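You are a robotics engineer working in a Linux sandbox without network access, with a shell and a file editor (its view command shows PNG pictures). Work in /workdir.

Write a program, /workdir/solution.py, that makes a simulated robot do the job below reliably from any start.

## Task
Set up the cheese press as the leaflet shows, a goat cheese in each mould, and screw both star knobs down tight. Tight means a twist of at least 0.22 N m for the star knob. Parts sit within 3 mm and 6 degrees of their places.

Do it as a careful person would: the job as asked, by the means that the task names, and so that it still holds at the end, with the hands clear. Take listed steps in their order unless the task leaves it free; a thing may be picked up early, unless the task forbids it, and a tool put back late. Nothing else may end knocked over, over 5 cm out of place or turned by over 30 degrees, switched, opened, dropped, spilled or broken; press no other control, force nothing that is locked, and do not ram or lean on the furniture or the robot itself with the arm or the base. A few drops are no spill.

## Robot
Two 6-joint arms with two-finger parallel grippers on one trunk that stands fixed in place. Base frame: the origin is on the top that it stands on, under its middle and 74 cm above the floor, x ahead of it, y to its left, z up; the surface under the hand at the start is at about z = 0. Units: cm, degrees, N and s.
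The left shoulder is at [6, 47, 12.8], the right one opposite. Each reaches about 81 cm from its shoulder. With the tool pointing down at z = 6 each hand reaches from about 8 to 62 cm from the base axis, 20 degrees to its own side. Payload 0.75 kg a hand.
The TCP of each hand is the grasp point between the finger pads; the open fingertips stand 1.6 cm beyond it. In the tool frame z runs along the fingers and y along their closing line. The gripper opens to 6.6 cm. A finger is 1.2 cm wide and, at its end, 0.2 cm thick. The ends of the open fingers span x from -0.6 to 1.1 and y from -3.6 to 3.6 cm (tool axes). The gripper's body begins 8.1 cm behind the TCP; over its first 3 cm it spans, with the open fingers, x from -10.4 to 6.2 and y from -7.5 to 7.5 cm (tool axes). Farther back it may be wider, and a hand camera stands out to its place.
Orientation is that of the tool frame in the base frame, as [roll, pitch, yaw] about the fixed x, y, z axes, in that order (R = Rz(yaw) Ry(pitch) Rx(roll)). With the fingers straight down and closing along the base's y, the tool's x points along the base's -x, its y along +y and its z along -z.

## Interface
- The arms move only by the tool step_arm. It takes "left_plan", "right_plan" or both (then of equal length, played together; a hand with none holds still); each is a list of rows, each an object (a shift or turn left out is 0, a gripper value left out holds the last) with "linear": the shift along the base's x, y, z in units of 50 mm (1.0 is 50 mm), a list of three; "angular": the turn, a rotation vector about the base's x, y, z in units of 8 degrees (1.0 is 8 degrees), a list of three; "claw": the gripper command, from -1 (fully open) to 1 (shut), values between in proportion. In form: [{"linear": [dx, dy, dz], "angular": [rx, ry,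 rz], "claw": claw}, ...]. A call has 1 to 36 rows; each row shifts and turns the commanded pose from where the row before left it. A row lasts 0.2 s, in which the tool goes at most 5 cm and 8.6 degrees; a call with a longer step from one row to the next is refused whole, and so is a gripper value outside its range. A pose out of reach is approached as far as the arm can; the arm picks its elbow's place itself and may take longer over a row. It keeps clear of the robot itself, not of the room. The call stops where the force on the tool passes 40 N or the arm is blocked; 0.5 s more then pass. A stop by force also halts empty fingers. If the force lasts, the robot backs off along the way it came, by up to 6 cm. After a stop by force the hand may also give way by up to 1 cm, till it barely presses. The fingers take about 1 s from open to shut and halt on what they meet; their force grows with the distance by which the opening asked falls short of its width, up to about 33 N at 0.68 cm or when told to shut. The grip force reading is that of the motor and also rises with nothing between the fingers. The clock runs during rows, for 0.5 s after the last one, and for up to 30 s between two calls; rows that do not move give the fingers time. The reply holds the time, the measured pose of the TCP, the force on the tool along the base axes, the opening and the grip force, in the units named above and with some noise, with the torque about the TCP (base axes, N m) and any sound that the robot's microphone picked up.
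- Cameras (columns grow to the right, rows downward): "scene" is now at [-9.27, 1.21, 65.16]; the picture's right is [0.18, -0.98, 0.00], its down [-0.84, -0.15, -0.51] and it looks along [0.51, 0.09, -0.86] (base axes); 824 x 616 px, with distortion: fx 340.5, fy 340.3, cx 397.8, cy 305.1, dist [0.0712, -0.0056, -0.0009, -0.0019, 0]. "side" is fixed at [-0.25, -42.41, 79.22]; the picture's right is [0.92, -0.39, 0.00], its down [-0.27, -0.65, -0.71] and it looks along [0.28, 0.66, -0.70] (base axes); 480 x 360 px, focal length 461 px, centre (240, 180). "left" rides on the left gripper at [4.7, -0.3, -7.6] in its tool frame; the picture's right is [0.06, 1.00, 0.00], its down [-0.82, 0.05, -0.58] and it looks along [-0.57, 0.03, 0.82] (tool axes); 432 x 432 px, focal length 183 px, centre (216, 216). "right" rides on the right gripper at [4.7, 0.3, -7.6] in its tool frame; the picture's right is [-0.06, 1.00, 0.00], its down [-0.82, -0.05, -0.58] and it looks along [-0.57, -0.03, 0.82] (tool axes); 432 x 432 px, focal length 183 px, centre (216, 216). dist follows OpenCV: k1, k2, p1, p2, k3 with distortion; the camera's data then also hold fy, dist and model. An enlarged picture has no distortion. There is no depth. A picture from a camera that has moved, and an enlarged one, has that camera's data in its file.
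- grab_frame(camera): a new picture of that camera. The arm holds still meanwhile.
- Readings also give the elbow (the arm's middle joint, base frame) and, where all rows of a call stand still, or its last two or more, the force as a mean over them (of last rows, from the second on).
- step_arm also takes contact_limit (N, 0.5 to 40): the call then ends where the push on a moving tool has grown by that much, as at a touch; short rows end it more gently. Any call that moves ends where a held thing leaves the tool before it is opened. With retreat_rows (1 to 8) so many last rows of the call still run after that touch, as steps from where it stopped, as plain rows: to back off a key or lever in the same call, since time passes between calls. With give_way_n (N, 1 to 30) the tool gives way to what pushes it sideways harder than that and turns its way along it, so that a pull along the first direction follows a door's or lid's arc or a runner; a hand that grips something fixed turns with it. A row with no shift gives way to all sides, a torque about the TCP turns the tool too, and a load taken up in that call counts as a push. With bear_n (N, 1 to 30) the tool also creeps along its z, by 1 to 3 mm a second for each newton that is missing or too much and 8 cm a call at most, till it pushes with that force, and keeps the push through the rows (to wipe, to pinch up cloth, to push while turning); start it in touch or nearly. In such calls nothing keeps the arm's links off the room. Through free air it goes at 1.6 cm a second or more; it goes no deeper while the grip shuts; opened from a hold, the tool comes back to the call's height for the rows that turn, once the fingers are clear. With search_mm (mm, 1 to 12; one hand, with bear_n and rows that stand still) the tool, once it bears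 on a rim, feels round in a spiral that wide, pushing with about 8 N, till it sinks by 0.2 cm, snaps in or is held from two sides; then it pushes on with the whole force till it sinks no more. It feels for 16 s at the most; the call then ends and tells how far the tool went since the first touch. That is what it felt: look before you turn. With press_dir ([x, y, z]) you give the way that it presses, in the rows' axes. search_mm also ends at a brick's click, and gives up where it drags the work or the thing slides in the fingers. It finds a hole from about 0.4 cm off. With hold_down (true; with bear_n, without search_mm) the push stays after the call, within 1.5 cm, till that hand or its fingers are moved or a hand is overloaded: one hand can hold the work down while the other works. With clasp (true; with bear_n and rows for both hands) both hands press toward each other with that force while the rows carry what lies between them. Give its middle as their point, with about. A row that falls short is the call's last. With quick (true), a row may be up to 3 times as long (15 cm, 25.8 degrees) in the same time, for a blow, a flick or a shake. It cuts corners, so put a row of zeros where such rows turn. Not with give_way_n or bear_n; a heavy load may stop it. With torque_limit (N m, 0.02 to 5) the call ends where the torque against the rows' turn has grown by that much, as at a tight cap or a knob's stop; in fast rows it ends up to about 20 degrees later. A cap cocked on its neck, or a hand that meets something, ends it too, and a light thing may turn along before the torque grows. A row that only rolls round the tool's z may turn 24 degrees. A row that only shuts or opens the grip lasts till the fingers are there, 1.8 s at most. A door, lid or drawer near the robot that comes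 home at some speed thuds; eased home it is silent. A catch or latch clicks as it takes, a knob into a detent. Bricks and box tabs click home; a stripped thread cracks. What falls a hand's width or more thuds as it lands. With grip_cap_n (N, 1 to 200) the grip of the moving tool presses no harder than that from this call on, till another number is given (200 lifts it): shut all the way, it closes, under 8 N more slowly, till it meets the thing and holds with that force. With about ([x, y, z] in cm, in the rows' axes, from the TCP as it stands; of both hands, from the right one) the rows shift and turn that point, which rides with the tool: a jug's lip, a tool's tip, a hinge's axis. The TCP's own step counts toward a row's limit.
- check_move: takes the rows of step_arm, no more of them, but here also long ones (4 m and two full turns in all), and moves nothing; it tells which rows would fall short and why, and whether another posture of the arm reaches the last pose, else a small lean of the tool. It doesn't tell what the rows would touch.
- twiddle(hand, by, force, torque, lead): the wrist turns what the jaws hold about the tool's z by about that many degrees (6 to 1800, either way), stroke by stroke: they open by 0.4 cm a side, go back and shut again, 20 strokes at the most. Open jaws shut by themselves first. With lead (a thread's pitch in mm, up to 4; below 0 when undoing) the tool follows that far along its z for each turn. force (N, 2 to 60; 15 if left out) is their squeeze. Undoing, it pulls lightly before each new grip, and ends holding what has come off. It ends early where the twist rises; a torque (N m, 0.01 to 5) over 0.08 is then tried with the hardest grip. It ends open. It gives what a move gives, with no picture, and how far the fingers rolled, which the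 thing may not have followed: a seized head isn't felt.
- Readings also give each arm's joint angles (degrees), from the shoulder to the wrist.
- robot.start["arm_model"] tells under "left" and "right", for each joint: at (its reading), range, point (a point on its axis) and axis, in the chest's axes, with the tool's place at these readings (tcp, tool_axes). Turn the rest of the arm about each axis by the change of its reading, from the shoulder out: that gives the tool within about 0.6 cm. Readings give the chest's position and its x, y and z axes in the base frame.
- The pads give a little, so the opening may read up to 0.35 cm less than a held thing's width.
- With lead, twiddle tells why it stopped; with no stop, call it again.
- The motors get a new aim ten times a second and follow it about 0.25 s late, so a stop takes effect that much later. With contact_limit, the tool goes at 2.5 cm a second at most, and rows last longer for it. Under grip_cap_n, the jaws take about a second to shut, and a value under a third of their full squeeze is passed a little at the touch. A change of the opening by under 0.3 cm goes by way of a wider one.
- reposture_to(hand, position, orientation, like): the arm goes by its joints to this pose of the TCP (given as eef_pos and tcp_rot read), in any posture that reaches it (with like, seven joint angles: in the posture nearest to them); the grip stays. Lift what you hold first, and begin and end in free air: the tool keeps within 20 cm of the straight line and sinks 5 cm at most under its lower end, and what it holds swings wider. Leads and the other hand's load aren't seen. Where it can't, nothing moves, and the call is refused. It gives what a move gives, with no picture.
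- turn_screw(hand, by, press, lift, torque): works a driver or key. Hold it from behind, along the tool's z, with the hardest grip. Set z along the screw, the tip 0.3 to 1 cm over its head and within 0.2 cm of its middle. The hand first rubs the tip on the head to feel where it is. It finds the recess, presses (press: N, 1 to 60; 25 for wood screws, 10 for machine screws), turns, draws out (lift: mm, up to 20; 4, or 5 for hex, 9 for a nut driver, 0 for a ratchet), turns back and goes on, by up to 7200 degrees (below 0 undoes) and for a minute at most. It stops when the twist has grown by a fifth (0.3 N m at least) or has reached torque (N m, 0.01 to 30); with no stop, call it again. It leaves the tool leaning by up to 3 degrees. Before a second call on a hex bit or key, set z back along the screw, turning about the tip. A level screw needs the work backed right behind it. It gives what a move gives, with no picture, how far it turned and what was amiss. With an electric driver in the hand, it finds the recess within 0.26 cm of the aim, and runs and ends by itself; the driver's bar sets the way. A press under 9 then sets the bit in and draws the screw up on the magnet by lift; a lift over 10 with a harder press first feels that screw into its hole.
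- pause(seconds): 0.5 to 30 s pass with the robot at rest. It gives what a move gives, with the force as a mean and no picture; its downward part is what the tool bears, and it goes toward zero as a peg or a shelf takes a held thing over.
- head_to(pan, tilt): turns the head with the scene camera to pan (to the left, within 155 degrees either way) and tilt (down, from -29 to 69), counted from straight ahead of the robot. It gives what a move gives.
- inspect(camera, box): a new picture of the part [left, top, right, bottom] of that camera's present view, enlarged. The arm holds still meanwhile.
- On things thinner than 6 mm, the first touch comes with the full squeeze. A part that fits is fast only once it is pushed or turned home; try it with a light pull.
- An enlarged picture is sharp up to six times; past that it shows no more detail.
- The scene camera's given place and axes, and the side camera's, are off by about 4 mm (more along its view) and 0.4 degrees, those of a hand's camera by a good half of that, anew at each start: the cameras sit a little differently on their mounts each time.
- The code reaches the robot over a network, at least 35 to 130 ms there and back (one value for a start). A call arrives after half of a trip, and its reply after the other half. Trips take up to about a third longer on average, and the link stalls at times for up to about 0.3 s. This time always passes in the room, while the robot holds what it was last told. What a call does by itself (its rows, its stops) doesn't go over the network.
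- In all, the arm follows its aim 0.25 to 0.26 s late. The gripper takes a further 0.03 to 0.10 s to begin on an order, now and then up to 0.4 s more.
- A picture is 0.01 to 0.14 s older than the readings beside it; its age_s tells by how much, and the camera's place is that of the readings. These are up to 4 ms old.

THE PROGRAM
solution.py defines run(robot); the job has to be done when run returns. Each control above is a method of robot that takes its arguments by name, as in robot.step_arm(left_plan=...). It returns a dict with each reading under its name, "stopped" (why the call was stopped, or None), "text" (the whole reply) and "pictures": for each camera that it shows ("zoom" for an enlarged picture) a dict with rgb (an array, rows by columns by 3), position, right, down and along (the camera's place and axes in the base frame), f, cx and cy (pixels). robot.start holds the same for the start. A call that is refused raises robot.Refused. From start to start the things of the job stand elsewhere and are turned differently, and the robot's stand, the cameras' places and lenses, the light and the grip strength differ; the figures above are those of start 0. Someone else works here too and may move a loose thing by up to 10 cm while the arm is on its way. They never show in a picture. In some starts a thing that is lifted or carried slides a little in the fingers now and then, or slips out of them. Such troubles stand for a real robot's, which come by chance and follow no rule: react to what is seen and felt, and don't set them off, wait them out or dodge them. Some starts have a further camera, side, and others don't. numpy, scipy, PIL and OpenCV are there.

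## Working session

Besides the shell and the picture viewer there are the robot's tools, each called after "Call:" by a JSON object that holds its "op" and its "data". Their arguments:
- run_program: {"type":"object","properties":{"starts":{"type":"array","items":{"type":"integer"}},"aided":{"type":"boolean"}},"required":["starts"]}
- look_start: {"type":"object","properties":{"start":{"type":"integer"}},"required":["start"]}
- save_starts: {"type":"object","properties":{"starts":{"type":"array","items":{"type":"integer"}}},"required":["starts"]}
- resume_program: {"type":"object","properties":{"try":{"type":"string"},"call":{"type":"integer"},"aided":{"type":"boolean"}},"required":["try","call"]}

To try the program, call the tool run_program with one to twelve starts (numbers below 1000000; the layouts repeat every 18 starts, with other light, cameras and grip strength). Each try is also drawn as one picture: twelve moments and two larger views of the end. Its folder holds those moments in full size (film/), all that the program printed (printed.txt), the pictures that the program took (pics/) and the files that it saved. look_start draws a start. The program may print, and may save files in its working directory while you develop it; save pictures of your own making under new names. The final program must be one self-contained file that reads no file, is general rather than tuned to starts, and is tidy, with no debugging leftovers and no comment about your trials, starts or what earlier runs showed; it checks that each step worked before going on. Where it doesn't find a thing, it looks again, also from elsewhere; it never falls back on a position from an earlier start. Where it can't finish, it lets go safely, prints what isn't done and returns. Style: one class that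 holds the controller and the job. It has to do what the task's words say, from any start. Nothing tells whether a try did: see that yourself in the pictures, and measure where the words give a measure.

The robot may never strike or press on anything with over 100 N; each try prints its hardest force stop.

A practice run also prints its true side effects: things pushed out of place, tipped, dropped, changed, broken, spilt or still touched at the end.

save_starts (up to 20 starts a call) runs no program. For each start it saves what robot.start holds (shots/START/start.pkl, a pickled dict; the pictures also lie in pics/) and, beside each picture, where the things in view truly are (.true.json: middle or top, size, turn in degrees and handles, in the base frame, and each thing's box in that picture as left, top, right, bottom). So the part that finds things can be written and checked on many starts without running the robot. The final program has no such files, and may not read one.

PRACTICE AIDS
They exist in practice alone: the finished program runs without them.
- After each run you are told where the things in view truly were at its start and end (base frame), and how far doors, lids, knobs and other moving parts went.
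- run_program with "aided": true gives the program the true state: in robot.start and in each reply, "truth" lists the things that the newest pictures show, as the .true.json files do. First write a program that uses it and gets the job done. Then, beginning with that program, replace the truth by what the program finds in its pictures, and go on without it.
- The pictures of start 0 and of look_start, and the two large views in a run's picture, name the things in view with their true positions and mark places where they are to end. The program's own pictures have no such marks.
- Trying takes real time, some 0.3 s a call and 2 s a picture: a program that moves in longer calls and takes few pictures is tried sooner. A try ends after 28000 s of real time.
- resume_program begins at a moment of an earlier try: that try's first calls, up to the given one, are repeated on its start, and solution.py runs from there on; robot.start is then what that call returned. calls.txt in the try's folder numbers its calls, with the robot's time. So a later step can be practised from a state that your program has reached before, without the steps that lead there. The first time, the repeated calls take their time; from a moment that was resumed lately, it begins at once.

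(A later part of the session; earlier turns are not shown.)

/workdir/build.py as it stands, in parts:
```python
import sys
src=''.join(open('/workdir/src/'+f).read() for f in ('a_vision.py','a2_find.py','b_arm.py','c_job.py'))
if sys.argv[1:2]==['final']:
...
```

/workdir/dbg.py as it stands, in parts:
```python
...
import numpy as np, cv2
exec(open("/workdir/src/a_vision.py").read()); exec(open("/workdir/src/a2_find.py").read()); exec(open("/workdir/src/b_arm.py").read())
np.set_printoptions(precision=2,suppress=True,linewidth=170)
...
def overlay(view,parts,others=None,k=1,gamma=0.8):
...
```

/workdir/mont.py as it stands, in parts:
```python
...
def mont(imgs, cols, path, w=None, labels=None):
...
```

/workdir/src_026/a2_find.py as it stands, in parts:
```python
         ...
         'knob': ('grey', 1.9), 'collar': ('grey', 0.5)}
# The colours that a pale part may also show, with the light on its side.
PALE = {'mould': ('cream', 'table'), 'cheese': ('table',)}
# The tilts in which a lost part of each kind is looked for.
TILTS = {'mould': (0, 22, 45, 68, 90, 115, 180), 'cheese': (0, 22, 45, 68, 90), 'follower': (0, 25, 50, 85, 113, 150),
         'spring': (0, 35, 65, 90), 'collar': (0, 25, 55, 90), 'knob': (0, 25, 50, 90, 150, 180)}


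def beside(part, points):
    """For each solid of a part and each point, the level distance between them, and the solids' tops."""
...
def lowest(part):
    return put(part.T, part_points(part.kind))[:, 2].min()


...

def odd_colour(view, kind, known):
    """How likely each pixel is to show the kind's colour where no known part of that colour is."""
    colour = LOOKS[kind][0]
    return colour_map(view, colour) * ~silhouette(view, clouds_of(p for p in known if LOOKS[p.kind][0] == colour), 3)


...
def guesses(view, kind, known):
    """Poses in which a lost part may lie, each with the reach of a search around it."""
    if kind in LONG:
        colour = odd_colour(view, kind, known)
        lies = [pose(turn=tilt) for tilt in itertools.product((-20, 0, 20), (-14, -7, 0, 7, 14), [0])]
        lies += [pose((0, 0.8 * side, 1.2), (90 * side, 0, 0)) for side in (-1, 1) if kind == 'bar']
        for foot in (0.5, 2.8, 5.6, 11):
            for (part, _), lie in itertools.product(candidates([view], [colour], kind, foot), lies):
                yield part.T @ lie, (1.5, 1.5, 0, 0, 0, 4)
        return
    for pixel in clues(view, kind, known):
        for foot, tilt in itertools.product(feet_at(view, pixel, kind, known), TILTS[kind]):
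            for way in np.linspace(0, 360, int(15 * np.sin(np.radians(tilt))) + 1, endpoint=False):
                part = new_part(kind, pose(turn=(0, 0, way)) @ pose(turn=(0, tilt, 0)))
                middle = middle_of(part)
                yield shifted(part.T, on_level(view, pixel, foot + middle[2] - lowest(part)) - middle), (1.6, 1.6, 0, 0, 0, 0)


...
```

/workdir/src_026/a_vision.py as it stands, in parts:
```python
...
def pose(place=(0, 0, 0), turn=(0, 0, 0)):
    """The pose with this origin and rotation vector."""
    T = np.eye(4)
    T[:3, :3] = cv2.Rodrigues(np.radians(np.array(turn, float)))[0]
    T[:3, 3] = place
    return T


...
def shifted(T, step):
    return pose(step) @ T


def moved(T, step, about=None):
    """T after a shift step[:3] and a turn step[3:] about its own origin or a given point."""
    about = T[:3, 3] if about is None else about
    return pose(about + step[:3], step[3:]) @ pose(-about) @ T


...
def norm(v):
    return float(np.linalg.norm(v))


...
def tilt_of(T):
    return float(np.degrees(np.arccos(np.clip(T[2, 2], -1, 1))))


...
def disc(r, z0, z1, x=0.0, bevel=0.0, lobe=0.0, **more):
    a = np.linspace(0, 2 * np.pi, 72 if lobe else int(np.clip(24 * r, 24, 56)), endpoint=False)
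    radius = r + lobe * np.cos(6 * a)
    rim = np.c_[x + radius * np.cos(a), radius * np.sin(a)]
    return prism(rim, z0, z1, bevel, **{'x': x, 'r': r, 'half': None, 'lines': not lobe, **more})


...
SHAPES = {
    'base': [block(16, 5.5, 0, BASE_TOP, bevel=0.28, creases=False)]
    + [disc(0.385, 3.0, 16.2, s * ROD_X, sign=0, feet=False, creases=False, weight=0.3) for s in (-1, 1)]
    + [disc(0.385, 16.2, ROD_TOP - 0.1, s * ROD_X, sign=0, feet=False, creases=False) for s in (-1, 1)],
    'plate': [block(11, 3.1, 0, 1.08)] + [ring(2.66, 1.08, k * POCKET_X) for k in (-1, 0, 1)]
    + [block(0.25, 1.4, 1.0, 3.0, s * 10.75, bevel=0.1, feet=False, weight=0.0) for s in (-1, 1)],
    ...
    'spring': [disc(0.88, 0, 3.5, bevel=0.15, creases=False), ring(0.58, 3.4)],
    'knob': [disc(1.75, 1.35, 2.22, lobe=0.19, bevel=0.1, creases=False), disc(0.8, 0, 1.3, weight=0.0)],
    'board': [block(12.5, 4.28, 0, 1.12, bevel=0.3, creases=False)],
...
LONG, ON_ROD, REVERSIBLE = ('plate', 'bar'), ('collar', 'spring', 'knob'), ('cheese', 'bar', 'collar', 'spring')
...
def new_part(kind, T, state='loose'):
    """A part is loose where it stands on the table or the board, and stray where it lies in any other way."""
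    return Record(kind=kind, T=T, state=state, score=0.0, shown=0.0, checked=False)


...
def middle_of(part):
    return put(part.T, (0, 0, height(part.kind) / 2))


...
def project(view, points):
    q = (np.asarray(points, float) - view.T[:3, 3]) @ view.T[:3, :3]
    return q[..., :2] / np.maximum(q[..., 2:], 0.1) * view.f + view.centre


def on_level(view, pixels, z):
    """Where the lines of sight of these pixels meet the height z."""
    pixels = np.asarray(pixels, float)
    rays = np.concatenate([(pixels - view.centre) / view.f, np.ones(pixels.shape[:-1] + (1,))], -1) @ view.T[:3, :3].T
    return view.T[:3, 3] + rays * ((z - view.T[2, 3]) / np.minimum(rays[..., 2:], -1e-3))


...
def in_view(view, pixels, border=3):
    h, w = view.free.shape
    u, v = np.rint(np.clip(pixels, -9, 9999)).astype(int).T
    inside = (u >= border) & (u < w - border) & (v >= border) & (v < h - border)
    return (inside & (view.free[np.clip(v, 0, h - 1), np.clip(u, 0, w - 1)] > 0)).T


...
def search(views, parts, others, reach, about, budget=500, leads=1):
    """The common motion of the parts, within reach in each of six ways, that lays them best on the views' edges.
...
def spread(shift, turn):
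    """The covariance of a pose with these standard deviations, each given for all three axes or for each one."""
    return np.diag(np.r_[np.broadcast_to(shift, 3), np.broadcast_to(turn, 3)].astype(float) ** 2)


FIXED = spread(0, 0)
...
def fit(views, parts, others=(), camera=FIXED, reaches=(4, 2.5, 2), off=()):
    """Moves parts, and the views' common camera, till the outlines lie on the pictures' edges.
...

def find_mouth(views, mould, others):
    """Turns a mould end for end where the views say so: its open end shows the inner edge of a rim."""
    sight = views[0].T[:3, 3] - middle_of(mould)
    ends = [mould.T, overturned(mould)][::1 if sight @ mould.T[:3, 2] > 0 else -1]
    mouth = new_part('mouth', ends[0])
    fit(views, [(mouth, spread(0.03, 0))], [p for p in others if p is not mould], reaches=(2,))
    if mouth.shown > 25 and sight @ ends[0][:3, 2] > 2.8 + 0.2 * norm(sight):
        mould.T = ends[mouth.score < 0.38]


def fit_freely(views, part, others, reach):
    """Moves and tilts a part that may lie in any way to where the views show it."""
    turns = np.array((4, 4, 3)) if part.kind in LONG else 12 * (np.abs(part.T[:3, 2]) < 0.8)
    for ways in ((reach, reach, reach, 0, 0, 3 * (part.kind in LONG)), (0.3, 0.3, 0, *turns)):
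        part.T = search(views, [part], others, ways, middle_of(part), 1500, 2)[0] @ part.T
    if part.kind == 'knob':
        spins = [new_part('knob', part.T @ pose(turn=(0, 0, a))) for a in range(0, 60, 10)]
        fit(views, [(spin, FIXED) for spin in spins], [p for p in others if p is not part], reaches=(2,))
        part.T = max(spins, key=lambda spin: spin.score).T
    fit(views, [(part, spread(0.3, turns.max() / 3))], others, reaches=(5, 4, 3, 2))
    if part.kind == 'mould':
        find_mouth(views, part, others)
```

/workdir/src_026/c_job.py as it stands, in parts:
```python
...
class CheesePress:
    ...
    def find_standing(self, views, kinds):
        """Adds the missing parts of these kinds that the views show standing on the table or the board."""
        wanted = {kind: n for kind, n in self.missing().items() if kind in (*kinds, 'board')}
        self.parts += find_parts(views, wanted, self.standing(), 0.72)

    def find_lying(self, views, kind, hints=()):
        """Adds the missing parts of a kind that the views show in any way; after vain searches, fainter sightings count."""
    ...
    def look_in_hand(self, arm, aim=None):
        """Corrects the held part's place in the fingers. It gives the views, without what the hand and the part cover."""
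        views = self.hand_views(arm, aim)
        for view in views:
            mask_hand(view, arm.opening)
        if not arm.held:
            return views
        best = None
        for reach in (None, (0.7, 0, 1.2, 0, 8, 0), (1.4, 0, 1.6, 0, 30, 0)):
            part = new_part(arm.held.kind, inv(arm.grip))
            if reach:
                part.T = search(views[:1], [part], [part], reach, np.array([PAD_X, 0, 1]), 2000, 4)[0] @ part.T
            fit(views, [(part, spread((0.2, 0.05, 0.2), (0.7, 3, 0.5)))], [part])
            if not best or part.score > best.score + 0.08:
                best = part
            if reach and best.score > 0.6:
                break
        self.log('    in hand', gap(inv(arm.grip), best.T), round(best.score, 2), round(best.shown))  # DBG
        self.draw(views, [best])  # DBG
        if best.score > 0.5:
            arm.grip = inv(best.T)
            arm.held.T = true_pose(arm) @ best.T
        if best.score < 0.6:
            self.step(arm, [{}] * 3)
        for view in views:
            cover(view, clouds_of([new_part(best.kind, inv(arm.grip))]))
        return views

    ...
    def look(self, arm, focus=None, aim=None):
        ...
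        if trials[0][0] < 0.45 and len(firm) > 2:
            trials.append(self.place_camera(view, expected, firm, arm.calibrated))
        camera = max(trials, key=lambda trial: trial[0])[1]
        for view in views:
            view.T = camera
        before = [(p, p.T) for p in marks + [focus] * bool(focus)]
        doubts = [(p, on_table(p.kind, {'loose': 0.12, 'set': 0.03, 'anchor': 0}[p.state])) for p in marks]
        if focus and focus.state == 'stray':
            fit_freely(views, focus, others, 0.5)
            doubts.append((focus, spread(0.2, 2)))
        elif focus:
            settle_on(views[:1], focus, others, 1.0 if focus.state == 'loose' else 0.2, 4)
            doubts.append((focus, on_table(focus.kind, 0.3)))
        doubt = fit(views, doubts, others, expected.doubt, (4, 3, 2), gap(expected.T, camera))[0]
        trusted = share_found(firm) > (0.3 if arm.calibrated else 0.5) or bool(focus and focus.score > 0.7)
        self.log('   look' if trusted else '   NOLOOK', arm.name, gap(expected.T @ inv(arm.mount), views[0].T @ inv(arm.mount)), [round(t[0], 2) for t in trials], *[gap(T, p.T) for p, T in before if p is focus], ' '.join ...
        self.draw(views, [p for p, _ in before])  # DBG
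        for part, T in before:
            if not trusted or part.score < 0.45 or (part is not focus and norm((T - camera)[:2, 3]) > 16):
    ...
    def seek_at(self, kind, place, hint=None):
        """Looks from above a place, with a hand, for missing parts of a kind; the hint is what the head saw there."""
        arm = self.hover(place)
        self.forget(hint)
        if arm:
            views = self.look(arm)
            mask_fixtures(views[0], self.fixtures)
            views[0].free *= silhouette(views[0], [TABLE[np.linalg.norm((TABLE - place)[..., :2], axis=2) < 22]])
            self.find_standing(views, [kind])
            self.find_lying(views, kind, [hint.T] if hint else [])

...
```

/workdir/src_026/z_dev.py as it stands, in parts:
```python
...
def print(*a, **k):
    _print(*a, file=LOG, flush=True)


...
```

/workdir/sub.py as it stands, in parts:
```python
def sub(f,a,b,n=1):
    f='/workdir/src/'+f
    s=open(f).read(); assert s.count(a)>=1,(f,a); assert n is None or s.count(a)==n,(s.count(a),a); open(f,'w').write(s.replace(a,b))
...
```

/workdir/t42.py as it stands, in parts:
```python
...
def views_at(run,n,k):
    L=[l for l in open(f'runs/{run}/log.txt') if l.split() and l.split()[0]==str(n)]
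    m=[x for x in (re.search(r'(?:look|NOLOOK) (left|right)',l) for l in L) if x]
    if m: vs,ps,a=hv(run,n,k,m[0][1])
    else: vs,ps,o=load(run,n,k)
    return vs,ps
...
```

```bash
cd /workdir && awk '$1>=846 && $1<=990' runs/026_start98/log.txt | grep -v " steer " | cut -c1-120 | grep -v "look \| press " | head -90; for d in runs/024_start* runs/026_start*; do echo $d $(grep -h "BLOCKED bar" $d/log.txt | awk '{printf "%.1f ", $(NF-2)+$NF}') '|' $(grep -m1 "plan bar" $d/log.txt | cut -c20-110); done
```

```text
 846  808    head [ 0.17 -0.14 -0.15  0.25  0.13  0.24] 0.65 138
 850  811    head [-0.01  0.   -0.04  0.14  0.11  0.06] 0.65 139
 859  819       lower 0.96 [-0.07 -0.06 -0.05 -0.35 -0.06 -0.24] [0.4, 0.7, 2.3]
 860  819       lower 0.72 [-0.12  0.03 -0.07 -0.19  0.07  0.18] [4.7, 15.1, 1.7]
 861  820       lower 0.48 [-0.08  0.04  0.15  0.    0.12  0.28] [4.6, 15.6, 3.1]
 862  821       lower 0.24 [ 0.04  0.06 -0.11  0.12  0.06  0.05] [4.1, 16.4, 3.4]
 863  822       lower 0.00 [ 0.01  0.   -0.02  0.13  0.06 -0.05] [4.3, 16.8, 2.3]
 865  822     in hand [ 0.15 -0.   -0.06  0.04 -0.15  0.03] 0.95 100
 865  822   sunk bar (0, 0, 0) z 6.8 left 0.08
 866  823       lower 1.92 [ 0.14 -0.07 -0.03 -0.14 -0.28  0.26] [-2.8, -12.9, 1.7]
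 867  824       lower 1.44 [ 0.15 -0.09  0.25 -0.14 -0.27  0.16] [2.7, 2.2, 7.8]
 868  824       lower 1.44 [ 0.13 -0.04 -0.26 -0.08 -0.15 -0.02] [2.2, -0.6, 7.9]
 869  825       lower 0.96 [ 0.11 -0.04 -0.11 -0.11 -0.05 -0.09] [3.5, 3.4, 5.8]
 870  826       lower 0.48 [ 0.12 -0.03 -0.14 -0.01 -0.03 -0.2 ] [4.3, 8.6, 5.0]
 871  827       lower 0.00 [ 0.1  -0.07  0.21  0.21 -0.06 -0.22] [3.6, 2.5, 12.2]
 872  828       lower 0.00 [ 0.1  -0.07  0.21  0.21 -0.06 -0.22] [1.2, -7.4, 6.5]
 875  828     in hand [ 0.11 -0.   -0.03 -0.07 -0.57 -0.17] 0.81 99
 875  828   BLOCKED bar (0, 0, 0) z 4.4 left 0.41
 883  835       lower 0.96 [-0.02  0.02  0.04  0.02  0.09  0.32] [2.2, -1.0, 5.3]
 884  836       lower 0.72 [-0.03  0.01 -0.06  0.08 -0.1   0.37] [4.3, 13.3, 2.6]
 885  836       lower 0.48 [-0.04 -0.    0.12  0.46 -0.29  0.5 ] [3.3, 4.7, 6.1]
 886  837       lower 0.24 [-0.05 -0.    0.36  0.55 -0.26  0.5 ] [0.8, -4.4, 7.4]
 887  838       lower 0.24 [-0.04  0.01  0.36  0.4  -0.11  0.45] [-2.9, -16.8, 3.8]
 890  839     in hand [ 0.09  0.   -0.02  0.18 -0.51  0.32] 0.84 98
 890  839   BLOCKED bar (0, 0, 0) z 4.0 left 0.83
 895  843       lower 0.84 [-0.02  0.01  0.22  0.1  -0.1   0.05] [3.7, 11.0, 2.2]
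 896  844       lower 0.84 [ 0.   -0.01  0.05  0.44  0.1   0.07] [1.3, 1.4, 6.3]
 897  845       lower 0.63 [ 0.   -0.01  0.24  0.45  0.1   0.07] [0.4, -1.3, 6.1]
 898  846       lower 0.63 [-0.02 -0.01  0.14  0.26  0.05 -0.03] [-2.2, -17.4, -3.6]
 899  846       lower 0.42 [-0.01 -0.01  0.22  0.   -0.13  0.05] [0.2, -7.0, 5.6]
 900  847       lower 0.42 [-0.01  0.    0.17  0.   -0.13  0.05] [-1.4, -8.8, 8.5]
 903  848     in hand [ 0.01  0.    0.01  0.15 -0.94  0.2 ] 0.81 98
 903  848   BLOCKED bar (0, 0.12, 0) z 4.0 left 0.82
 906  851     in hand [-0.05 -0.    0.02  0.04 -0.52  0.07] 0.97 82
 908  851    head [-0.05  0.25 -0.05 -0.06  0.03  0.09] 0.65 139
 912  854    head [-0.01  0.04 -0.    0.04  0.08  0.15] 0.72 138
 918  860       lower 0.91 [-0.03  0.07  0.16  0.08 -0.11  0.06] [5.0, 17.2, 4.0]
 919  860       lower 0.91 [-0.02  0.03 -0.02  0.18 -0.08 -0.04] [4.9, 17.1, 4.1]
 920  861       lower 0.68 [-0.03 -0.03 -0.17 -0.04 -0.06  0.08] [2.6, 9.6, 4.4]
 921  862       lower 0.45 [ 0.01 -0.01 -0.25 -0.04 -0.06 -0.02] [1.4, 6.3, 4.8]
 922  863       lower 0.23 [ 0.03  0.02 -0.11  0.06  0.28 -0.07] [1.6, 6.5, 5.9]
 923  864       lower 0.00 [-0.05 -0.15 -0.1  -0.25  0.29 -0.25] [4.0, 19.5, 2.9]
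 925  864     in hand [ 0.07  0.   -0.06  0.13  2.82  0.14] 0.88 99
 925  864   BLOCKED bar (0, -0.12, 0) z 6.8 left 0.76
 929  867     in hand [-0.08  0.    0.02  0.15  1.41  0.24] 0.92 82
 931  867    head [ 0.01  0.06 -0.04  0.08  0.1   0.09] 0.66 138
 935  870    head [ 0.01  0.03 -0.03  0.09  0.09  0.11] 0.69 138
 941  875       lower 0.90 [-0.01 -0.09 -0.05  0.07 -0.07  0.01] [4.7, 16.5, 2.9]
 942  876       lower 0.67 [ 0.05  0.03 -0.08  0.17 -0.04  0.01] [-2.6, -8.1, -1.2]
 943  877       lower 0.45 [ 0.1   0.06 -0.14  0.23 -0.24  0.16] [0.2, -0.3, 1.2]
 944  878       lower 0.22 [-0.01 -0.1  -0.29 -0.37 -0.02  0.07] [2.5, 6.5, 2.9]
 945  878       lower 0.00 [-0.03  0.02 -0.09 -0.08  0.08 -0.04] [5.3, 14.6, 3.2]
 947  878     in hand [ 0.01 -0.   -0.01  0.05  0.02  0.01] 0.95 100
 947  878   sunk bar (0.12, 0, 0) z 6.8 left -0.07
 948  880       lower 1.73 [-0.   -0.07 -0.09 -0.18 -0.01 -0.07] [4.1, 16.3, 2.3]
 949  880       lower 1.16 [-0.03 -0.06 -0.2  -0.22  0.06  0.15] [2.2, 7.6, 2.6]
 950  881       lower 0.58 [-0.04 -0.06 -0.06 -0.03  0.12  0.05] [3.0, 10.3, 2.7]
 951  882       lower 0.00 [-0.02 -0.04 -0.06 -0.12  0.09 -0.05] [0.5, -0.4, 2.6]
 953  882     in hand [ 0.02 -0.   -0.01  0.06  0.35 -0.03] 0.77 100
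 953  882   sunk bar (0.12, 0, 0) z 4.4 left 0.07
 954  883       lower 1.76 [-0.04 -0.08 -0.03  0.11 -0.21  0.08] [4.2, 15.4, 1.8]
 955  884       lower 1.17 [-0.05 -0.12 -0.08  0.11  0.08  0.15] [2.1, 2.8, 3.5]
 956  885       lower 0.59 [-0.04 -0.11 -0.32  0.08  0.16  0.17] [0.5, 2.1, 4.2]
 957  885       lower 0.00 [-0.04 -0.07 -0.13 -0.27  0.25  0.03] [-0.4, 0.5, 3.7]
 959  885     in hand [ 0.08  0.   -0.07 -0.01  2.22 -0.  ] 0.81 101
 959  885   BLOCKED bar (0.12, 0, 0) z 2.0 left 0.57
 968  893       lower 1.06 [-0.    0.06  0.21  0.17  0.08  0.02] [2.0, 0.4, 1.0]
 969  894       lower 1.06 [-0.    0.07  0.2   0.2  -0.01 -0.01] [1.8, 2.1, 4.1]
 972  894     in hand [-0.02 -0.    0.02 -0.1  -0.4   0.01] 0.79 101
 972  894   BLOCKED bar (-0.12, 0, 0) z 1.8 left 1.41
 977  899     in hand [-0.02 -0.    0.01  0.    0.    0.02] 0.89 82
 979  899    head [-0.1   0.14 -0.05 -0.06 -0.03  0.23] 0.63 136
 983  902    head [ 0.09  0.03 -0.06  0.08  0.02  0.16] 0.67 137
 990  908       lower 0.90 [-0.09 -0.01  0.21 -0.07  0.16 -0.07] [-0.5, 1.4, 0.5]
runs/024_start71 | loose left cost 3.5 [46.63 4.79] yaw -90 [ 0.28 0.08 -0.96]
runs/024_start72 2.4 | loose left cost 2.5 [46.66 4.61] yaw -92 [ 0.14 0.09 -0.99]
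runs/024_start73 7.6 | loose left cost 3.0 [46.24 3.94] yaw -92 [ 0.28 0.08 -0.96]
runs/024_start74 | loose left cost 2.4 [46.64 4.65] yaw -89 [ 0.28 0.08 -0.96]
runs/024_start75 | loose left cost 4.8 [47.31 2.14] yaw -90 [ 0.28 0.15 -0.95]
runs/024_start76 | loose left cost 2.6 [46.65 3.55] yaw -90 [ 0.28 0.08 -0.96]
runs/024_start77 | loose right cost 3.0 [45.4 -2.53] yaw 91 [ 0.28 -0.08 -0.96]
runs/024_start78 |
runs/024_start79 | loose left cost 2.4 [46.63 4.82] yaw -90 [ 0.28 0.08 -0.96]
runs/024_start80 | loose right cost 4.1 [46.91 -0.48] yaw 90 [ 0.41 -0.08 -0.91]
runs/024_start81 |
runs/024_start82 4.9 4.8 4.8 4.8 4.8 4.7 4.8 4.8 4.8 5.0 4.6 4.9 | loose left cost 4.2 [47.17 2.18] yaw -90 [ 0.28 0.15 -0.95]
runs/026_start118 | loose left cost 3.9 [46.62 2.82] yaw -90 [ 0.28 0.08 -0.96]
runs/026_start119 5.4 | loose left cost 3.1 [47.37 4.53] yaw -90 [ 0.28 0.08 -0.96]
runs/026_start120 | loose left cost 2.7 [45.61 4.26] yaw -90 [ 0.28 0.08 -0.96]
runs/026_start121 7.5 4.4 2.1 | loose left cost 3.3 [47.12 4.86] yaw -90 [ 0.28 0.08 -0.96]
runs/026_start122 | loose left cost 2.2 [46.4 4.35] yaw -87 [ 0.28 0.08 -0.96]
runs/026_start123 | loose left cost 2.7 [46.38 4.21] yaw -90 [ 0.28 0.08 -0.96]
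runs/026_start124 4.7 4.8 4.7 0.5 | loose left cost 4.7 [52.5 5.12] yaw -90 [ 0.28 0.15 -0.95]
runs/026_start95 |
runs/026_start96 2.6 2.9 | loose left cost 4.1 [46.11 -0.36] yaw -89 [ 0.28 0.08 -0.96]
runs/026_start97 7.5 | loose left cost 3.5 [46.75 4.51] yaw -90 [ 0.14 0.09 -0.99]
runs/026_start98 4.9 4.8 4.9 4.6 5.2 4.8 7.7 4.7 4.8 7.8 7.2 7.6 4.8 4.8 4.8 7.6 2.6 3.2 | loose right cost 4.0 [46.38 -0.39] yaw 89 [ 0.41 -0.08 -0.91]
runs/026_start99 | loose left cost 4.7 [47.42 -0.08] yaw -92 [ 0.28 0.15 -0.95]
```

```bash
cd /workdir && cat > t47.py <<'E'
import glob,re,numpy as np
for kind in ('bar','plate'):
  print(kind)
  for d in sorted(glob.glob('runs/02[46]_start*')):
    L=open(d+'/log.txt').read().split('\n'); on=False; out=[]
    for l in L:
        if 'gripped '+kind in l: on=True; out.append('|')
        if not on: continue
        if 'examine' in l or 'MISHAP' in l: on=False
        m=re.search(r'(in hand|head) \[([^]]*)\]',l)
        if m:
            v=list(map(float,m[2].split())); out.append('%.2f'%v[0] if m[1]!='head' else 'H%.2f'%v[1])
        m=re.search(r'BLOCKED \w+ .* z ([\d.]+) left ([\d.]+)',l)
        if m: out.append('<B%.1f>'%(float(m[1])+float(m[2])))
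    print(d[5:],' '.join(out)[:200])
E
python3 t47.py; grep -n "def learn" -B22 -A22 src/b_arm.py
```

```text
bar
024_start71 | 0.04 -0.02 -0.03 H0.07 H0.01 0.02 0.05 -0.02 0.04
024_start72 | 0.01 0.04 -0.00 H0.02 H-0.03 -0.04 -0.18 0.15 <B2.4> 0.07 0.04
024_start73 | -0.01 0.04 0.04 H0.03 H0.01 0.04 <B7.6> -0.04 H-0.02 H0.03 -0.02 -0.11 0.09 0.05
024_start74 | 0.03 0.01 0.01 H-0.06 H-0.01 0.02 -0.02 0.05 0.02
024_start75 | 0.10 0.06 0.06 H-0.21 H-0.05 0.07 0.02 0.04 -0.01
024_start76 | 0.02 0.02 0.02 H-0.13 H-0.01 0.02 0.03 0.00 -0.04
024_start77 | -0.14 0.00 0.00 H-0.22 H0.10 -0.02 0.02 0.06 -0.01
024_start78 
024_start79 | -0.01 0.12 0.06 H-0.10 H-0.06 0.06 0.04 -0.12 0.04
024_start80 | -0.10 0.01 0.01 H-0.32 H0.02 0.09 -0.04 0.15 0.01
024_start81 
024_start82 | 0.37 0.09 0.06 H-0.36 H-0.05 0.02 -0.04 <B4.9> -0.01 <B4.8> -0.25 <B4.8> 0.04 <B4.8> 0.11 <B4.8> 0.03 <B4.7> -0.00 <B4.8> -0.06 <B4.8> -0.03 <B4.8> -0.16 <B5.0> 0.08 <B4.6> 0.12 <B4.9> | -0.02 0.05 
026_start118 | -0.00 | -0.12 0.07 0.03 H0.04 H0.01 0.02 -0.06 0.08 -0.03
026_start119 | 0.00 0.05 0.04 H-0.17 H-0.03 -0.01 0.02 <B5.4> -0.11 0.02 -0.08
026_start120 | 0.14 0.07 0.04 H-0.01 H-0.04 0.04 0.04 -0.01 -0.01
026_start121 | -0.00 0.16 0.07 H-0.16 H-0.02 -0.03 <B7.5> -0.00 H-0.06 H-0.04 -0.04 0.03 -0.05 <B4.4> -0.17 0.01 <B2.1> 0.11 | -0.07 0.03 0.06 H0.25 H0.05 0.00 0.03 0.04 0.04
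026_start122 | 0.02 0.06 0.02 H-0.09 H-0.04 0.01 0.04 -0.03 -0.03
026_start123 | 0.08 | 0.06 -0.02 0.01 H-0.09 H-0.09 -0.03 0.04 0.03 0.01
026_start124 | 0.06 0.08 0.01 H-0.11 H-0.01 0.06 -0.07 -0.05 <B4.7> 0.06 <B4.8> 0.03 <B4.7> 0.02 H-0.07 H-0.03 0.07 0.09 -0.02 -0.17 <B0.5>
026_start95 
026_start96 | 0.11 | -0.02 -0.02 -0.00 H-0.04 H-0.02 0.01 0.07 -0.35 <B2.6> 0.04 <B2.9> 0.02 0.18
026_start97 | -0.06 -0.06 -0.02 H-0.11 H-0.04 -0.08 <B7.5> 0.10 H-0.02 H-0.03 0.04 0.02 0.04 -0.13
026_start98 | -0.07 0.08 0.05 H-0.11 H-0.01 0.11 0.11 <B4.9> 0.08 <B4.8> 0.00 <B4.9> -0.03 H0.26 H0.06 -0.01 0.07 -0.00 <B4.6> -0.02 <B5.2> -0.06 <B4.8> 0.01 H0.05 H0.04 -0.01 <B7.7> 0.01 H0.06 H0.04 -0.01 -0.02 
026_start99 | -0.06 0.02 0.02 H-0.05 H-0.02 -0.00 -0.06 0.04 0.01
plate
024_start71 | 0.02 -0.01 0.00 H-0.10 H0.12 0.02
024_start72 | -0.08 -0.01 0.00 H-0.07 H0.00 0.02 <B1.0> -0.02 H-0.08 H0.02 0.02
024_start73 | -0.01 -0.00 0.00 H0.02 H-0.01 0.02
024_start74 | 0.04 0.01 -0.00 H-0.06 H-0.03 -0.00
024_start75 | 0.02 0.01 -0.00 H0.02 H-0.05 0.01
024_start76 | 0.03 -0.01 0.00 H-0.24 H-0.02 0.02
024_start77 | 0.03 -0.01 0.00 H0.01 H0.04 0.01
024_start78 | 0.02 -0.00 -0.00 H-0.22 H-0.02 0.01
024_start79 | -0.00 -0.00 -0.00 H-0.15 H0.05 0.16 | 0.03 -0.01 0.00 H0.12 H-0.10 0.01
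024_start80 | -0.01 | -0.01 0.00 0.00 H0.01 H-0.01 0.01
024_start81 | -0.06 | -0.01 0.00 -0.00 H-0.08 H0.00 -0.01 <B0.5> -0.00 H-0.04 H0.04 0.00
024_start82 | -0.04 | -0.01 -0.01 -0.00 H-0.05 H0.04 0.02
026_start118 | -0.02 -0.00 -0.00 H-0.10 H0.05 0.03
026_start119 | -0.03 | 0.04 -0.00 -0.00 H-0.11 H0.01 0.01 | -0.02 -0.00 0.00 H-0.07 H-0.09 0.00
026_start120 | -0.05 0.00 0.00 H-0.04 H-0.02 -0.01 <B0.5> -0.01 H-0.04 H0.03 0.01
026_start121 | 0.03 -0.00 0.00 H-0.14 H-0.00 0.02
026_start122 | 0.04 -0.00 -0.00 H-0.13 H-0.00 0.01
026_start123 | 0.02 -0.01 0.00 H-0.06 H0.02 0.01
026_start124 | 0.03 0.01 0.00 H0.06 H-0.03 0.01 | 0.05 -0.01 -0.00 H0.07 H-0.03 -0.01 <B0.5> -0.01 H0.03 H-0.01 0.01
026_start95 | -0.01 -0.01 -0.01 H-0.13 H0.05 0.03
026_start96 | -0.06 -0.00 0.00 H-0.20 H-0.03 0.01
026_start97 | -0.04 0.00 -0.00 H-0.09 H-0.01 0.00
026_start98 | -0.01 -0.01 0.01 H0.02 H0.01 0.01
026_start99 | -0.01 -0.01 -0.00 H-0.16 H-0.02 0.04
40-    levers = np.array([points[0], points[2] + points[4] - points[1], points[4], T[:3, 3], T[:3, 3], points[5]]) - points
41-    return (levers[:, 0] * axes[:, 1] - levers[:, 1] * axes[:, 0]) / 30
42-
43-
44-def true_pose(arm, q=None, errors=None):
45-    """Where the tool truly is, now or at these joint readings."""
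46-    q, e = arm.q if q is None else q, arm.errors if errors is None else errors
47-    T, _, points = chain(arm, q + e[:6] + loads(arm, q) * (0, e[6], e[7], 0, e[8], 0))
48-    return moved(moved(T, np.r_[e[9:14], 0], points[0]), e[14:])
49-
50-
51-def expect(arm, mount):
52-    """The pose of a thing that rides on the tool, how it depends on the arm's errors, and its covariance."""
53-    tool = true_pose(arm)
54-    fade = np.r_[np.ones(14), np.full(6, 0.95 * np.exp(-norm(gap(arm.seen, tool) / np.repeat((20, 90), 3))))]
55-    arm.doubt = arm.doubt * np.outer(fade, fade) + np.diag(ARM_SPREAD ** 2 * (1.0001 - fade ** 2))
56-    arm.errors = arm.errors * fade
57-    arm.seen, T = tool, true_pose(arm) @ mount
58-    H = np.stack([gap(T, true_pose(arm, errors=arm.errors + 0.01 * e) @ mount) * 100 for e in np.eye(len(fade))], 1)
59-    return Record(T=T, H=H, doubt=H @ arm.doubt @ H.T, mount=mount)
60-
61-
62:def learn(arm, expected, seen, doubt):
63-    """Updates the arm's errors from the pose in which such a thing was seen, and the covariance that is left."""
64-    gain = arm.doubt @ expected.H.T @ inv(expected.doubt)
65-    arm.errors = arm.errors + gain @ gap(expected.T, seen)
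66-    arm.doubt = arm.doubt - gain @ (expected.doubt - doubt) @ gain.T
67-    arm.seen = seen @ inv(expected.mount)
68-    for _ in range(2):
69-        arm.errors[14:] += gap(true_pose(arm), arm.seen)
70-
71-
72-def joints_for(arm, goal, q, as_read=False):
73-    """The joint readings, near q, that bring the tool to the goal; None where it is out of reach."""
74-    q = np.array(q, float)
75-    for _ in range(14):
76-        T, axes, points = chain(arm, q)
77-        miss = gap(T if as_read else true_pose(arm, q), goal)
78-        if norm(miss[:3]) < 0.003 and norm(miss[3:]) < 0.015:
79-            return q
80-        J = np.c_[np.radians(np.cross(axes, T[:3, 3] - points)), axes].T
81-        step = np.linalg.solve(J.T @ J + 1e-5 * np.eye(6), J.T @ miss)
82-        q = q + step * min(1, 30 / np.abs(step).max())
83-        if not as_read:
84-            q = np.clip(q, *arm.limits.T)
```

```bash
cd /workdir && cat > e64.py <<'E'
from sub import sub, cut
sub('a_vision.py', """disc(0.8, 0, 1.3, weight=0.0)],""", """disc(0.8, 0, 1.3, weight=0.0),
             disc(0.9, 2.22, 2.4, weight=0.0)],""")
s=open('src/a_vision.py').read()
i=s.index('def find_mouth('); tail=s[i:]; open('src/a_vision.py','w').write(s[:i].rstrip('\n')+'\n')
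sub('a2_find.py', """# The colours that a pale part may also show, with the light on its side.
PALE = {'mould': ('cream', 'table'), 'cheese': ('table',)}
""", """# The colours that a part may also show: a pale one with the light on its side, a knob on its hub.
ALSO = {'mould': ('cream', 'table'), 'cheese': ('table',), 'knob': ('yellow',)}
""")
sub('a2_find.py', 'PALE', 'ALSO', None)
sub('a2_find.py', """         'spring': (0, 35, 65, 90), 'collar': (0, 25, 55, 90), 'knob': (0, 25, 50, 90, 150, 180)}
""", """         'spring': (0, 35, 65, 90), 'collar': (0, 25, 55, 90), 'knob': (0, 25, 50, 90, 150, 180)}
# The tilts in which a toppled part comes to rest on a level surface.
RESTS = {'mould': (90, 180), 'cheese': (90,), 'follower': (113,), 'spring': (90,), 'knob': (180,)}
""")
mouth=tail[:tail.index('def fit_freely')]
sub('a2_find.py', "def odd_colour(", mouth+'''def at_rest(part, tilt, others, eye):
    """A copy of a part, turned to this tilt and moved along the line of sight onto the table, the board or the base."""
    middle, hinge = middle_of(part), np.cross((0, 0, 1), part.T[:3, 2])
    turn = hinge / (norm(hinge) + 1e-9) * (tilt - tilt_of(part.T))
    rested = new_part(part.kind, moved(part.T, np.r_[0, 0, 0, turn], middle))
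    floors = [SHAPES[p.kind][0].z1 for p in others if p.kind in ('base', 'board') and beside(p, middle)[0][0] < 0.01]
    rested.T = shifted(rested.T, (middle - eye) * (max(floors, default=0) - lowest(rested)) / (middle - eye)[2])
    return rested


def fit_freely(views, part, others, reach):
    """Moves and tilts a part that may lie in any way to where the views show it; a pose of rest goes first.

    It gives the covariance with which the pose may be fitted further.
    """
    turns = np.array((4, 4, 3)) if part.kind in LONG else 12 * (np.abs(part.T[:3, 2]) < 0.8)
    around, doubt = [p for p in others if p is not part], spread(0.2, 2)
    for ways in ((reach, reach, reach, 0, 0, 3 * (part.kind in LONG)), (0.3, 0.3, 0, *turns)):
        part.T = search(views, [part], others, ways, middle_of(part), 1500, 2)[0] @ part.T
    if part.kind == 'knob':
        spins = [new_part('knob', part.T @ pose(turn=(0, 0, a))) for a in range(0, 60, 10)]
        fit(views, [(spin, FIXED) for spin in spins], around, reaches=(2,))
        part.T = max(spins, key=lambda spin: spin.score).T
    fit(views, [(part, spread(0.3, turns.max() / 3))], others, reaches=(5, 4, 3, 2))
    for tilt in RESTS.get(part.kind, ()):
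        rested, level = at_rest(part, tilt, around, views[0].T[:3, 3]), spread((0.3, 0.3, 0.05), (0.3, 0.3, 4))
        if abs(tilt - tilt_of(part.T)) < 55 and abs(middle_of(rested)[2] - middle_of(part)[2]) < 1.3:
            rested.T = search(views, [rested], around + [rested], (0.5, 0.5, 0, 0, 0, 25), middle_of(rested), 800, 2)[0] @ rested.T
            fit(views, [(rested, level)], around + [rested], reaches=(4, 3, 2))
            if rested.score > 0.85 * part.score:
                part.T, part.score, doubt = rested.T, rested.score, level
    if part.kind == 'mould':
        find_mouth(views, part, others)
    return doubt


def odd_colour(''')
sub('a2_find.py', """                middle = middle_of(part)
                yield shifted(part.T, on_level(view, pixel, foot + middle[2] - lowest(part)) - middle), (1.6, 1.6, 0, 0, 0, 0)
""", """                middle, reach = middle_of(part), (1.6, 1.6, 0, 0, 0, 30 * (kind == 'knob' and tilt % 180 == 0))
                yield shifted(part.T, on_level(view, pixel, foot + middle[2] - lowest(part)) - middle), reach
""")
sub('c_job.py', """            fit_freely(views, focus, others, 0.5)
            doubts.append((focus, spread(0.2, 2)))
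""", """            doubts.append((focus, fit_freely(views, focus, others, 0.5)))
""")
sub('c_job.py', """            self.find_standing(views, [kind])
            self.find_lying(""", """            self.find_standing(views, [] if hint else [kind])
            self.find_lying(""")
sub('c_job.py', """        best = None
        for reach in (None,""", """        best, doubt = None, spread((0.2, 0.05, 0.2), (0.7, 3, 0.5))
        if arm.held.kind == 'bar':
            # From the hand, a shift of the bar along its length can't be told from a slight tilt.
            doubt[:3, :3] = arm.grip[:3, :3].T @ np.diag((0.02, 0.05, 0.2)) ** 2 @ arm.grip[:3, :3]
        for reach in (None,""")
sub('c_job.py', "fit(views, [(part, spread((0.2, 0.05, 0.2), (0.7, 3, 0.5)))], [part])", "fit(views, [(part, doubt)], [part])")
E
python3 e64.py && python3 build.py && cat runb.sh && head -12 t32.py && cat > t48.py <<'E'
from bench import *
from t42 import views_at
ims=[];lab=[]
for s,n in ((95,374),(95,378),(95,381),(95,410),(95,414),(95,542),(95,561),(95,579),(97,401),(97,405),(97,432),(97,436),(124,876),(124,892),(124,908),(124,924),(124,934),(120,1035),(120,1053)):
    run=f'026_start{s}'; k=len(glob.glob(f'runs/{run}/ov/{n:04d}_*.pkl'))-1
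    vs,ps=views_at(run,n,k); p=ps[-1]; T0=p.T
    d=fit_freely(vs,p,ps,.5)
    print(s,n,p.kind,middle_of(new_part(p.kind,T0)),round(tilt_of(T0)),'->',middle_of(p),p.T[:3,2],round(tilt_of(p.T)),round(p.score,2),'rest' if d[2,2]<.01 else '')
    v=max([v for v in vs if in_view(v,project(v,middle_of(p))[None],0)[0]] or vs,key=lambda v:v.f); u,w=project(v,middle_of(p)).astype(int)+400; R=int(3.5*v.f/norm(v.T[:3,3]-middle_of(p)))
    im=np.pad(overlay(v,[p],[p]),((400,400),(400,400),(0,0))); ims.append(im[max(w-R,0):w+R,max(u-R,0):u+R]); lab.append('%d:%d %.2f'%(s,n,p.score))
mont(ims,7,'pics/a.png',labels=lab,w=250)
E
OMP_NUM_THREADS=1 python3 t48.py & OMP_NUM_THREADS=1 OUT=pics/b.png python3 bench.py 026_120:1024:knob 026_120:1028:knob 026_120:1031:knob 026_120:1045:knob 026_120:1088:knob 026_120:1114:knob 026_120:1127:knob 026_120:1131:knob 026_95:366:follower 026_95:370:follower 026_95:402:follower 026_95:534:follower 026_95:538:follower 026_97:415:follower 026_124:868:spring 026_124:872:spring; wait
```

```text
export OMP_NUM_THREADS=1
(OUT=pics/a.png python3 bench.py 018_21:10:knob 018_22:967:knob 018_22:971:knob 018_22:995:knob 018_22:999:knob 018_24:939:knob 018_24:947:knob 018_24:961:knob 018_26:280:cheese 018_26:284:cheese 018_27:959:knob 018_27:963:knob 018_27:1143:knob 018_27:1147:knob 018_32:1105:knob 018_32:1109:knob 020_28:63:knob 020_28:67:knob > /tmp/b1.txt 2>&1 &
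OUT=pics/b.png python3 bench.py 021_40:1099:spring 021_40:1103:spring 022_61:41:collar 022_61:41:spring 022_61:41:knob 022_63:43:knob 022_63:47:knob 022_66:42:knob 022_66:46:knob 022_69:137:mould 022_69:141:mould 024_75:10:knob 024_78:309:cheese 024_78:335:cheese 024_81:44:knob 024_81:170:mould 024_81:174:mould 024_81:226:mould > /tmp/b2.txt 2>&1; wait); cat /tmp/b1.txt /tmp/b2.txt
python3 -c "
import cv2,numpy as np
cv2.imwrite('pics/a.png',np.vstack([cv2.imread('pics/a.png'),cv2.imread('pics/b.png')]))"
from dbg import *
from rp import *
from mont import mont
import sys,time
WANTED = dict(base=1, plate=1, bar=1, board=1, mould=3, cheese=3, follower=3, spring=2, knob=2, collar=4)
def load(run,n,k=0):
    o=ov(run,n,k); P=pics(run); vs=[]
    while n not in P: n-=1
    for j,d in enumerate(o['views']):
        v=new_view(pic(P[n-len(o['views'])+1+j])); v.T=d['T']; vs.append(v)
    return vs,[new_part(k,T,st) for k,T,st in o['parts']],o
def surveys(run): return [int(l.split()[0]) for l in open(f'runs/{run}/log.txt') if ' survey ' in l]
95 374 follower [28.07 27.76  1.99] 86 -> [27.93 27.48  1.57] [ 0.77  0.49 -0.4 ] 113 0.77 rest
95 378 follower [28.19 27.56  1.78] 86 -> [28.02 27.42  1.58] [ 0.77  0.51 -0.39] 113 0.8 rest
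95 381 follower [28.22 27.61  1.84] 93 -> [28.05 27.47  1.58] [ 0.77  0.5  -0.4 ] 113 0.77 rest
95 410 follower [27.47 27.98  1.24] 114 -> [27.56 28.03  1.57] [ 0.81  0.43 -0.4 ] 113 0.68 rest
95 414 follower [27.45 28.03  1.33] 114 -> [27.52 28.03  1.58] [ 0.8   0.45 -0.39] 113 0.89 rest
95 542 follower [39.49  8.62  1.46] 105 -> [39.46  8.55  1.55] [ 0.5   0.77 -0.39] 113 0.63 rest
95 561 follower [39.3   8.65  2.23] 74 -> [39.36  8.55  1.56] [ 0.48  0.79 -0.39] 113 0.52 rest
95 579 follower [39.35  8.6   1.64] 114 -> [39.38  8.57  1.4 ] [ 0.51  0.8  -0.32] 109 0.75 
97 401 follower [42.31 14.6   3.08] 60 -> [42.33 14.59  2.98] [ 0.   -0.86  0.51] 59 0.75 
97 405 follower [42.4  15.02  2.97] 80 -> [42.36 14.48  2.67] [ 0.08 -0.99 -0.13] 98 0.69 
97 432 follower [42.41 14.66  2.04] 101 -> [42.41 14.66  2.03] [ 0.09 -0.98 -0.18] 101 0.72 
97 436 follower [42.48 14.66  1.91] 99 -> [42.49 14.67  1.87] [ 0.09 -0.98 -0.17] 100 0.77 
124 876 spring [30.26 -6.08  0.34] 90 -> [30.22 -6.31  0.85] [ 0.79  0.61 -0.  ] 90 0.66 rest
124 892 spring [30.33 -6.28  0.37] 90 -> [30.33 -6.28  0.35] [-0.79 -0.61  0.02] 89 0.74 
124 908 spring [30.19 -6.28  0.62] 90 -> [30.27 -6.32  0.84] [-0.79 -0.62 -0.  ] 90 0.7 rest
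124 924 spring [30.29 -6.36  0.78] 88 -> [30.32 -6.43  0.86] [ 0.8   0.61 -0.  ] 90 0.68 rest
124 934 spring [30.25 -6.36  0.6 ] 87 -> [30.25 -6.36  0.59] [0.79 0.61 0.06] 86 0.63 
120 1035 knob [33.79 -6.09  1.29] 63 -> [33.76 -5.89  0.88] [0.31 0.85 0.42] 65 0.38 
120 1053 knob [34.1  -5.48  1.65] 99 -> [33.91 -5.69  1.84] [ 0.88  0.4  -0.26] 105 0.54 
026_120:1024:knob 0.65 [34.63 -4.78  1.36] [-0.74  0.23  0.63] 0.78 7.8 s
026_120:1028:knob 0.88 [35.02 -4.74  1.2 ] [ 0. -0. -1.] 0.95 3.6 s
026_120:1031:knob 0.65 [33.09 -4.84  1.97] [ 0.93 -0.26  0.27] 0.76 4.2 s
026_120:1045:knob 0.66 [33.11 -4.7   1.93] [ 0.96  0.29 -0.07] 0.76 6.4 s
026_120:1088:knob 0.9 [35.   -4.76  1.2 ] [ 0.  0. -1.] 0.93 5.4 s
026_120:1114:knob 0.78 [34.99 -4.88  1.19] [-0. -0. -1.] 0.92 3.2 s
026_120:1127:knob 0.86 [34.94 -4.7   1.2 ] [ 0. -0. -1.] 0.92 3.9 s
026_120:1131:knob 0.84 [34.95 -4.81  1.2 ] [ 0. -0. -1.] 0.9 4.8 s
026_95:366:follower 0.76 [27.79 27.29  1.93] [-0.05 -0.07  1.  ] 0.76 8.8 s
026_95:370:follower 0.79 [27.94 27.49  1.57] [ 0.78  0.49 -0.39] 0.79 5.3 s
026_95:402:follower 0.72 [27.09 27.71  2.22] [ 0.04 -0.12  0.99] 0.73 9.1 s
026_95:534:follower 0.87 [39.33  8.57  1.56] [ 0.49  0.78 -0.39] 0.87 12.6 s
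026_95:538:follower 0.79 [39.38  8.56  1.57] [ 0.49  0.78 -0.39] 0.79 5.6 s
026_97:415:follower 0.58 [42.24 14.56  2.27] [ 0.07 -0.99 -0.12] 0.65 8.1 s
026_124:868:spring 0.9 [30.1  -6.26  0.87] [0.8 0.6 0. ] 0.97 6.3 s
026_124:872:spring 0.88 [30.38 -6.19  0.23] [ 0.79  0.61 -0.01] 0.88 3.3 s
```

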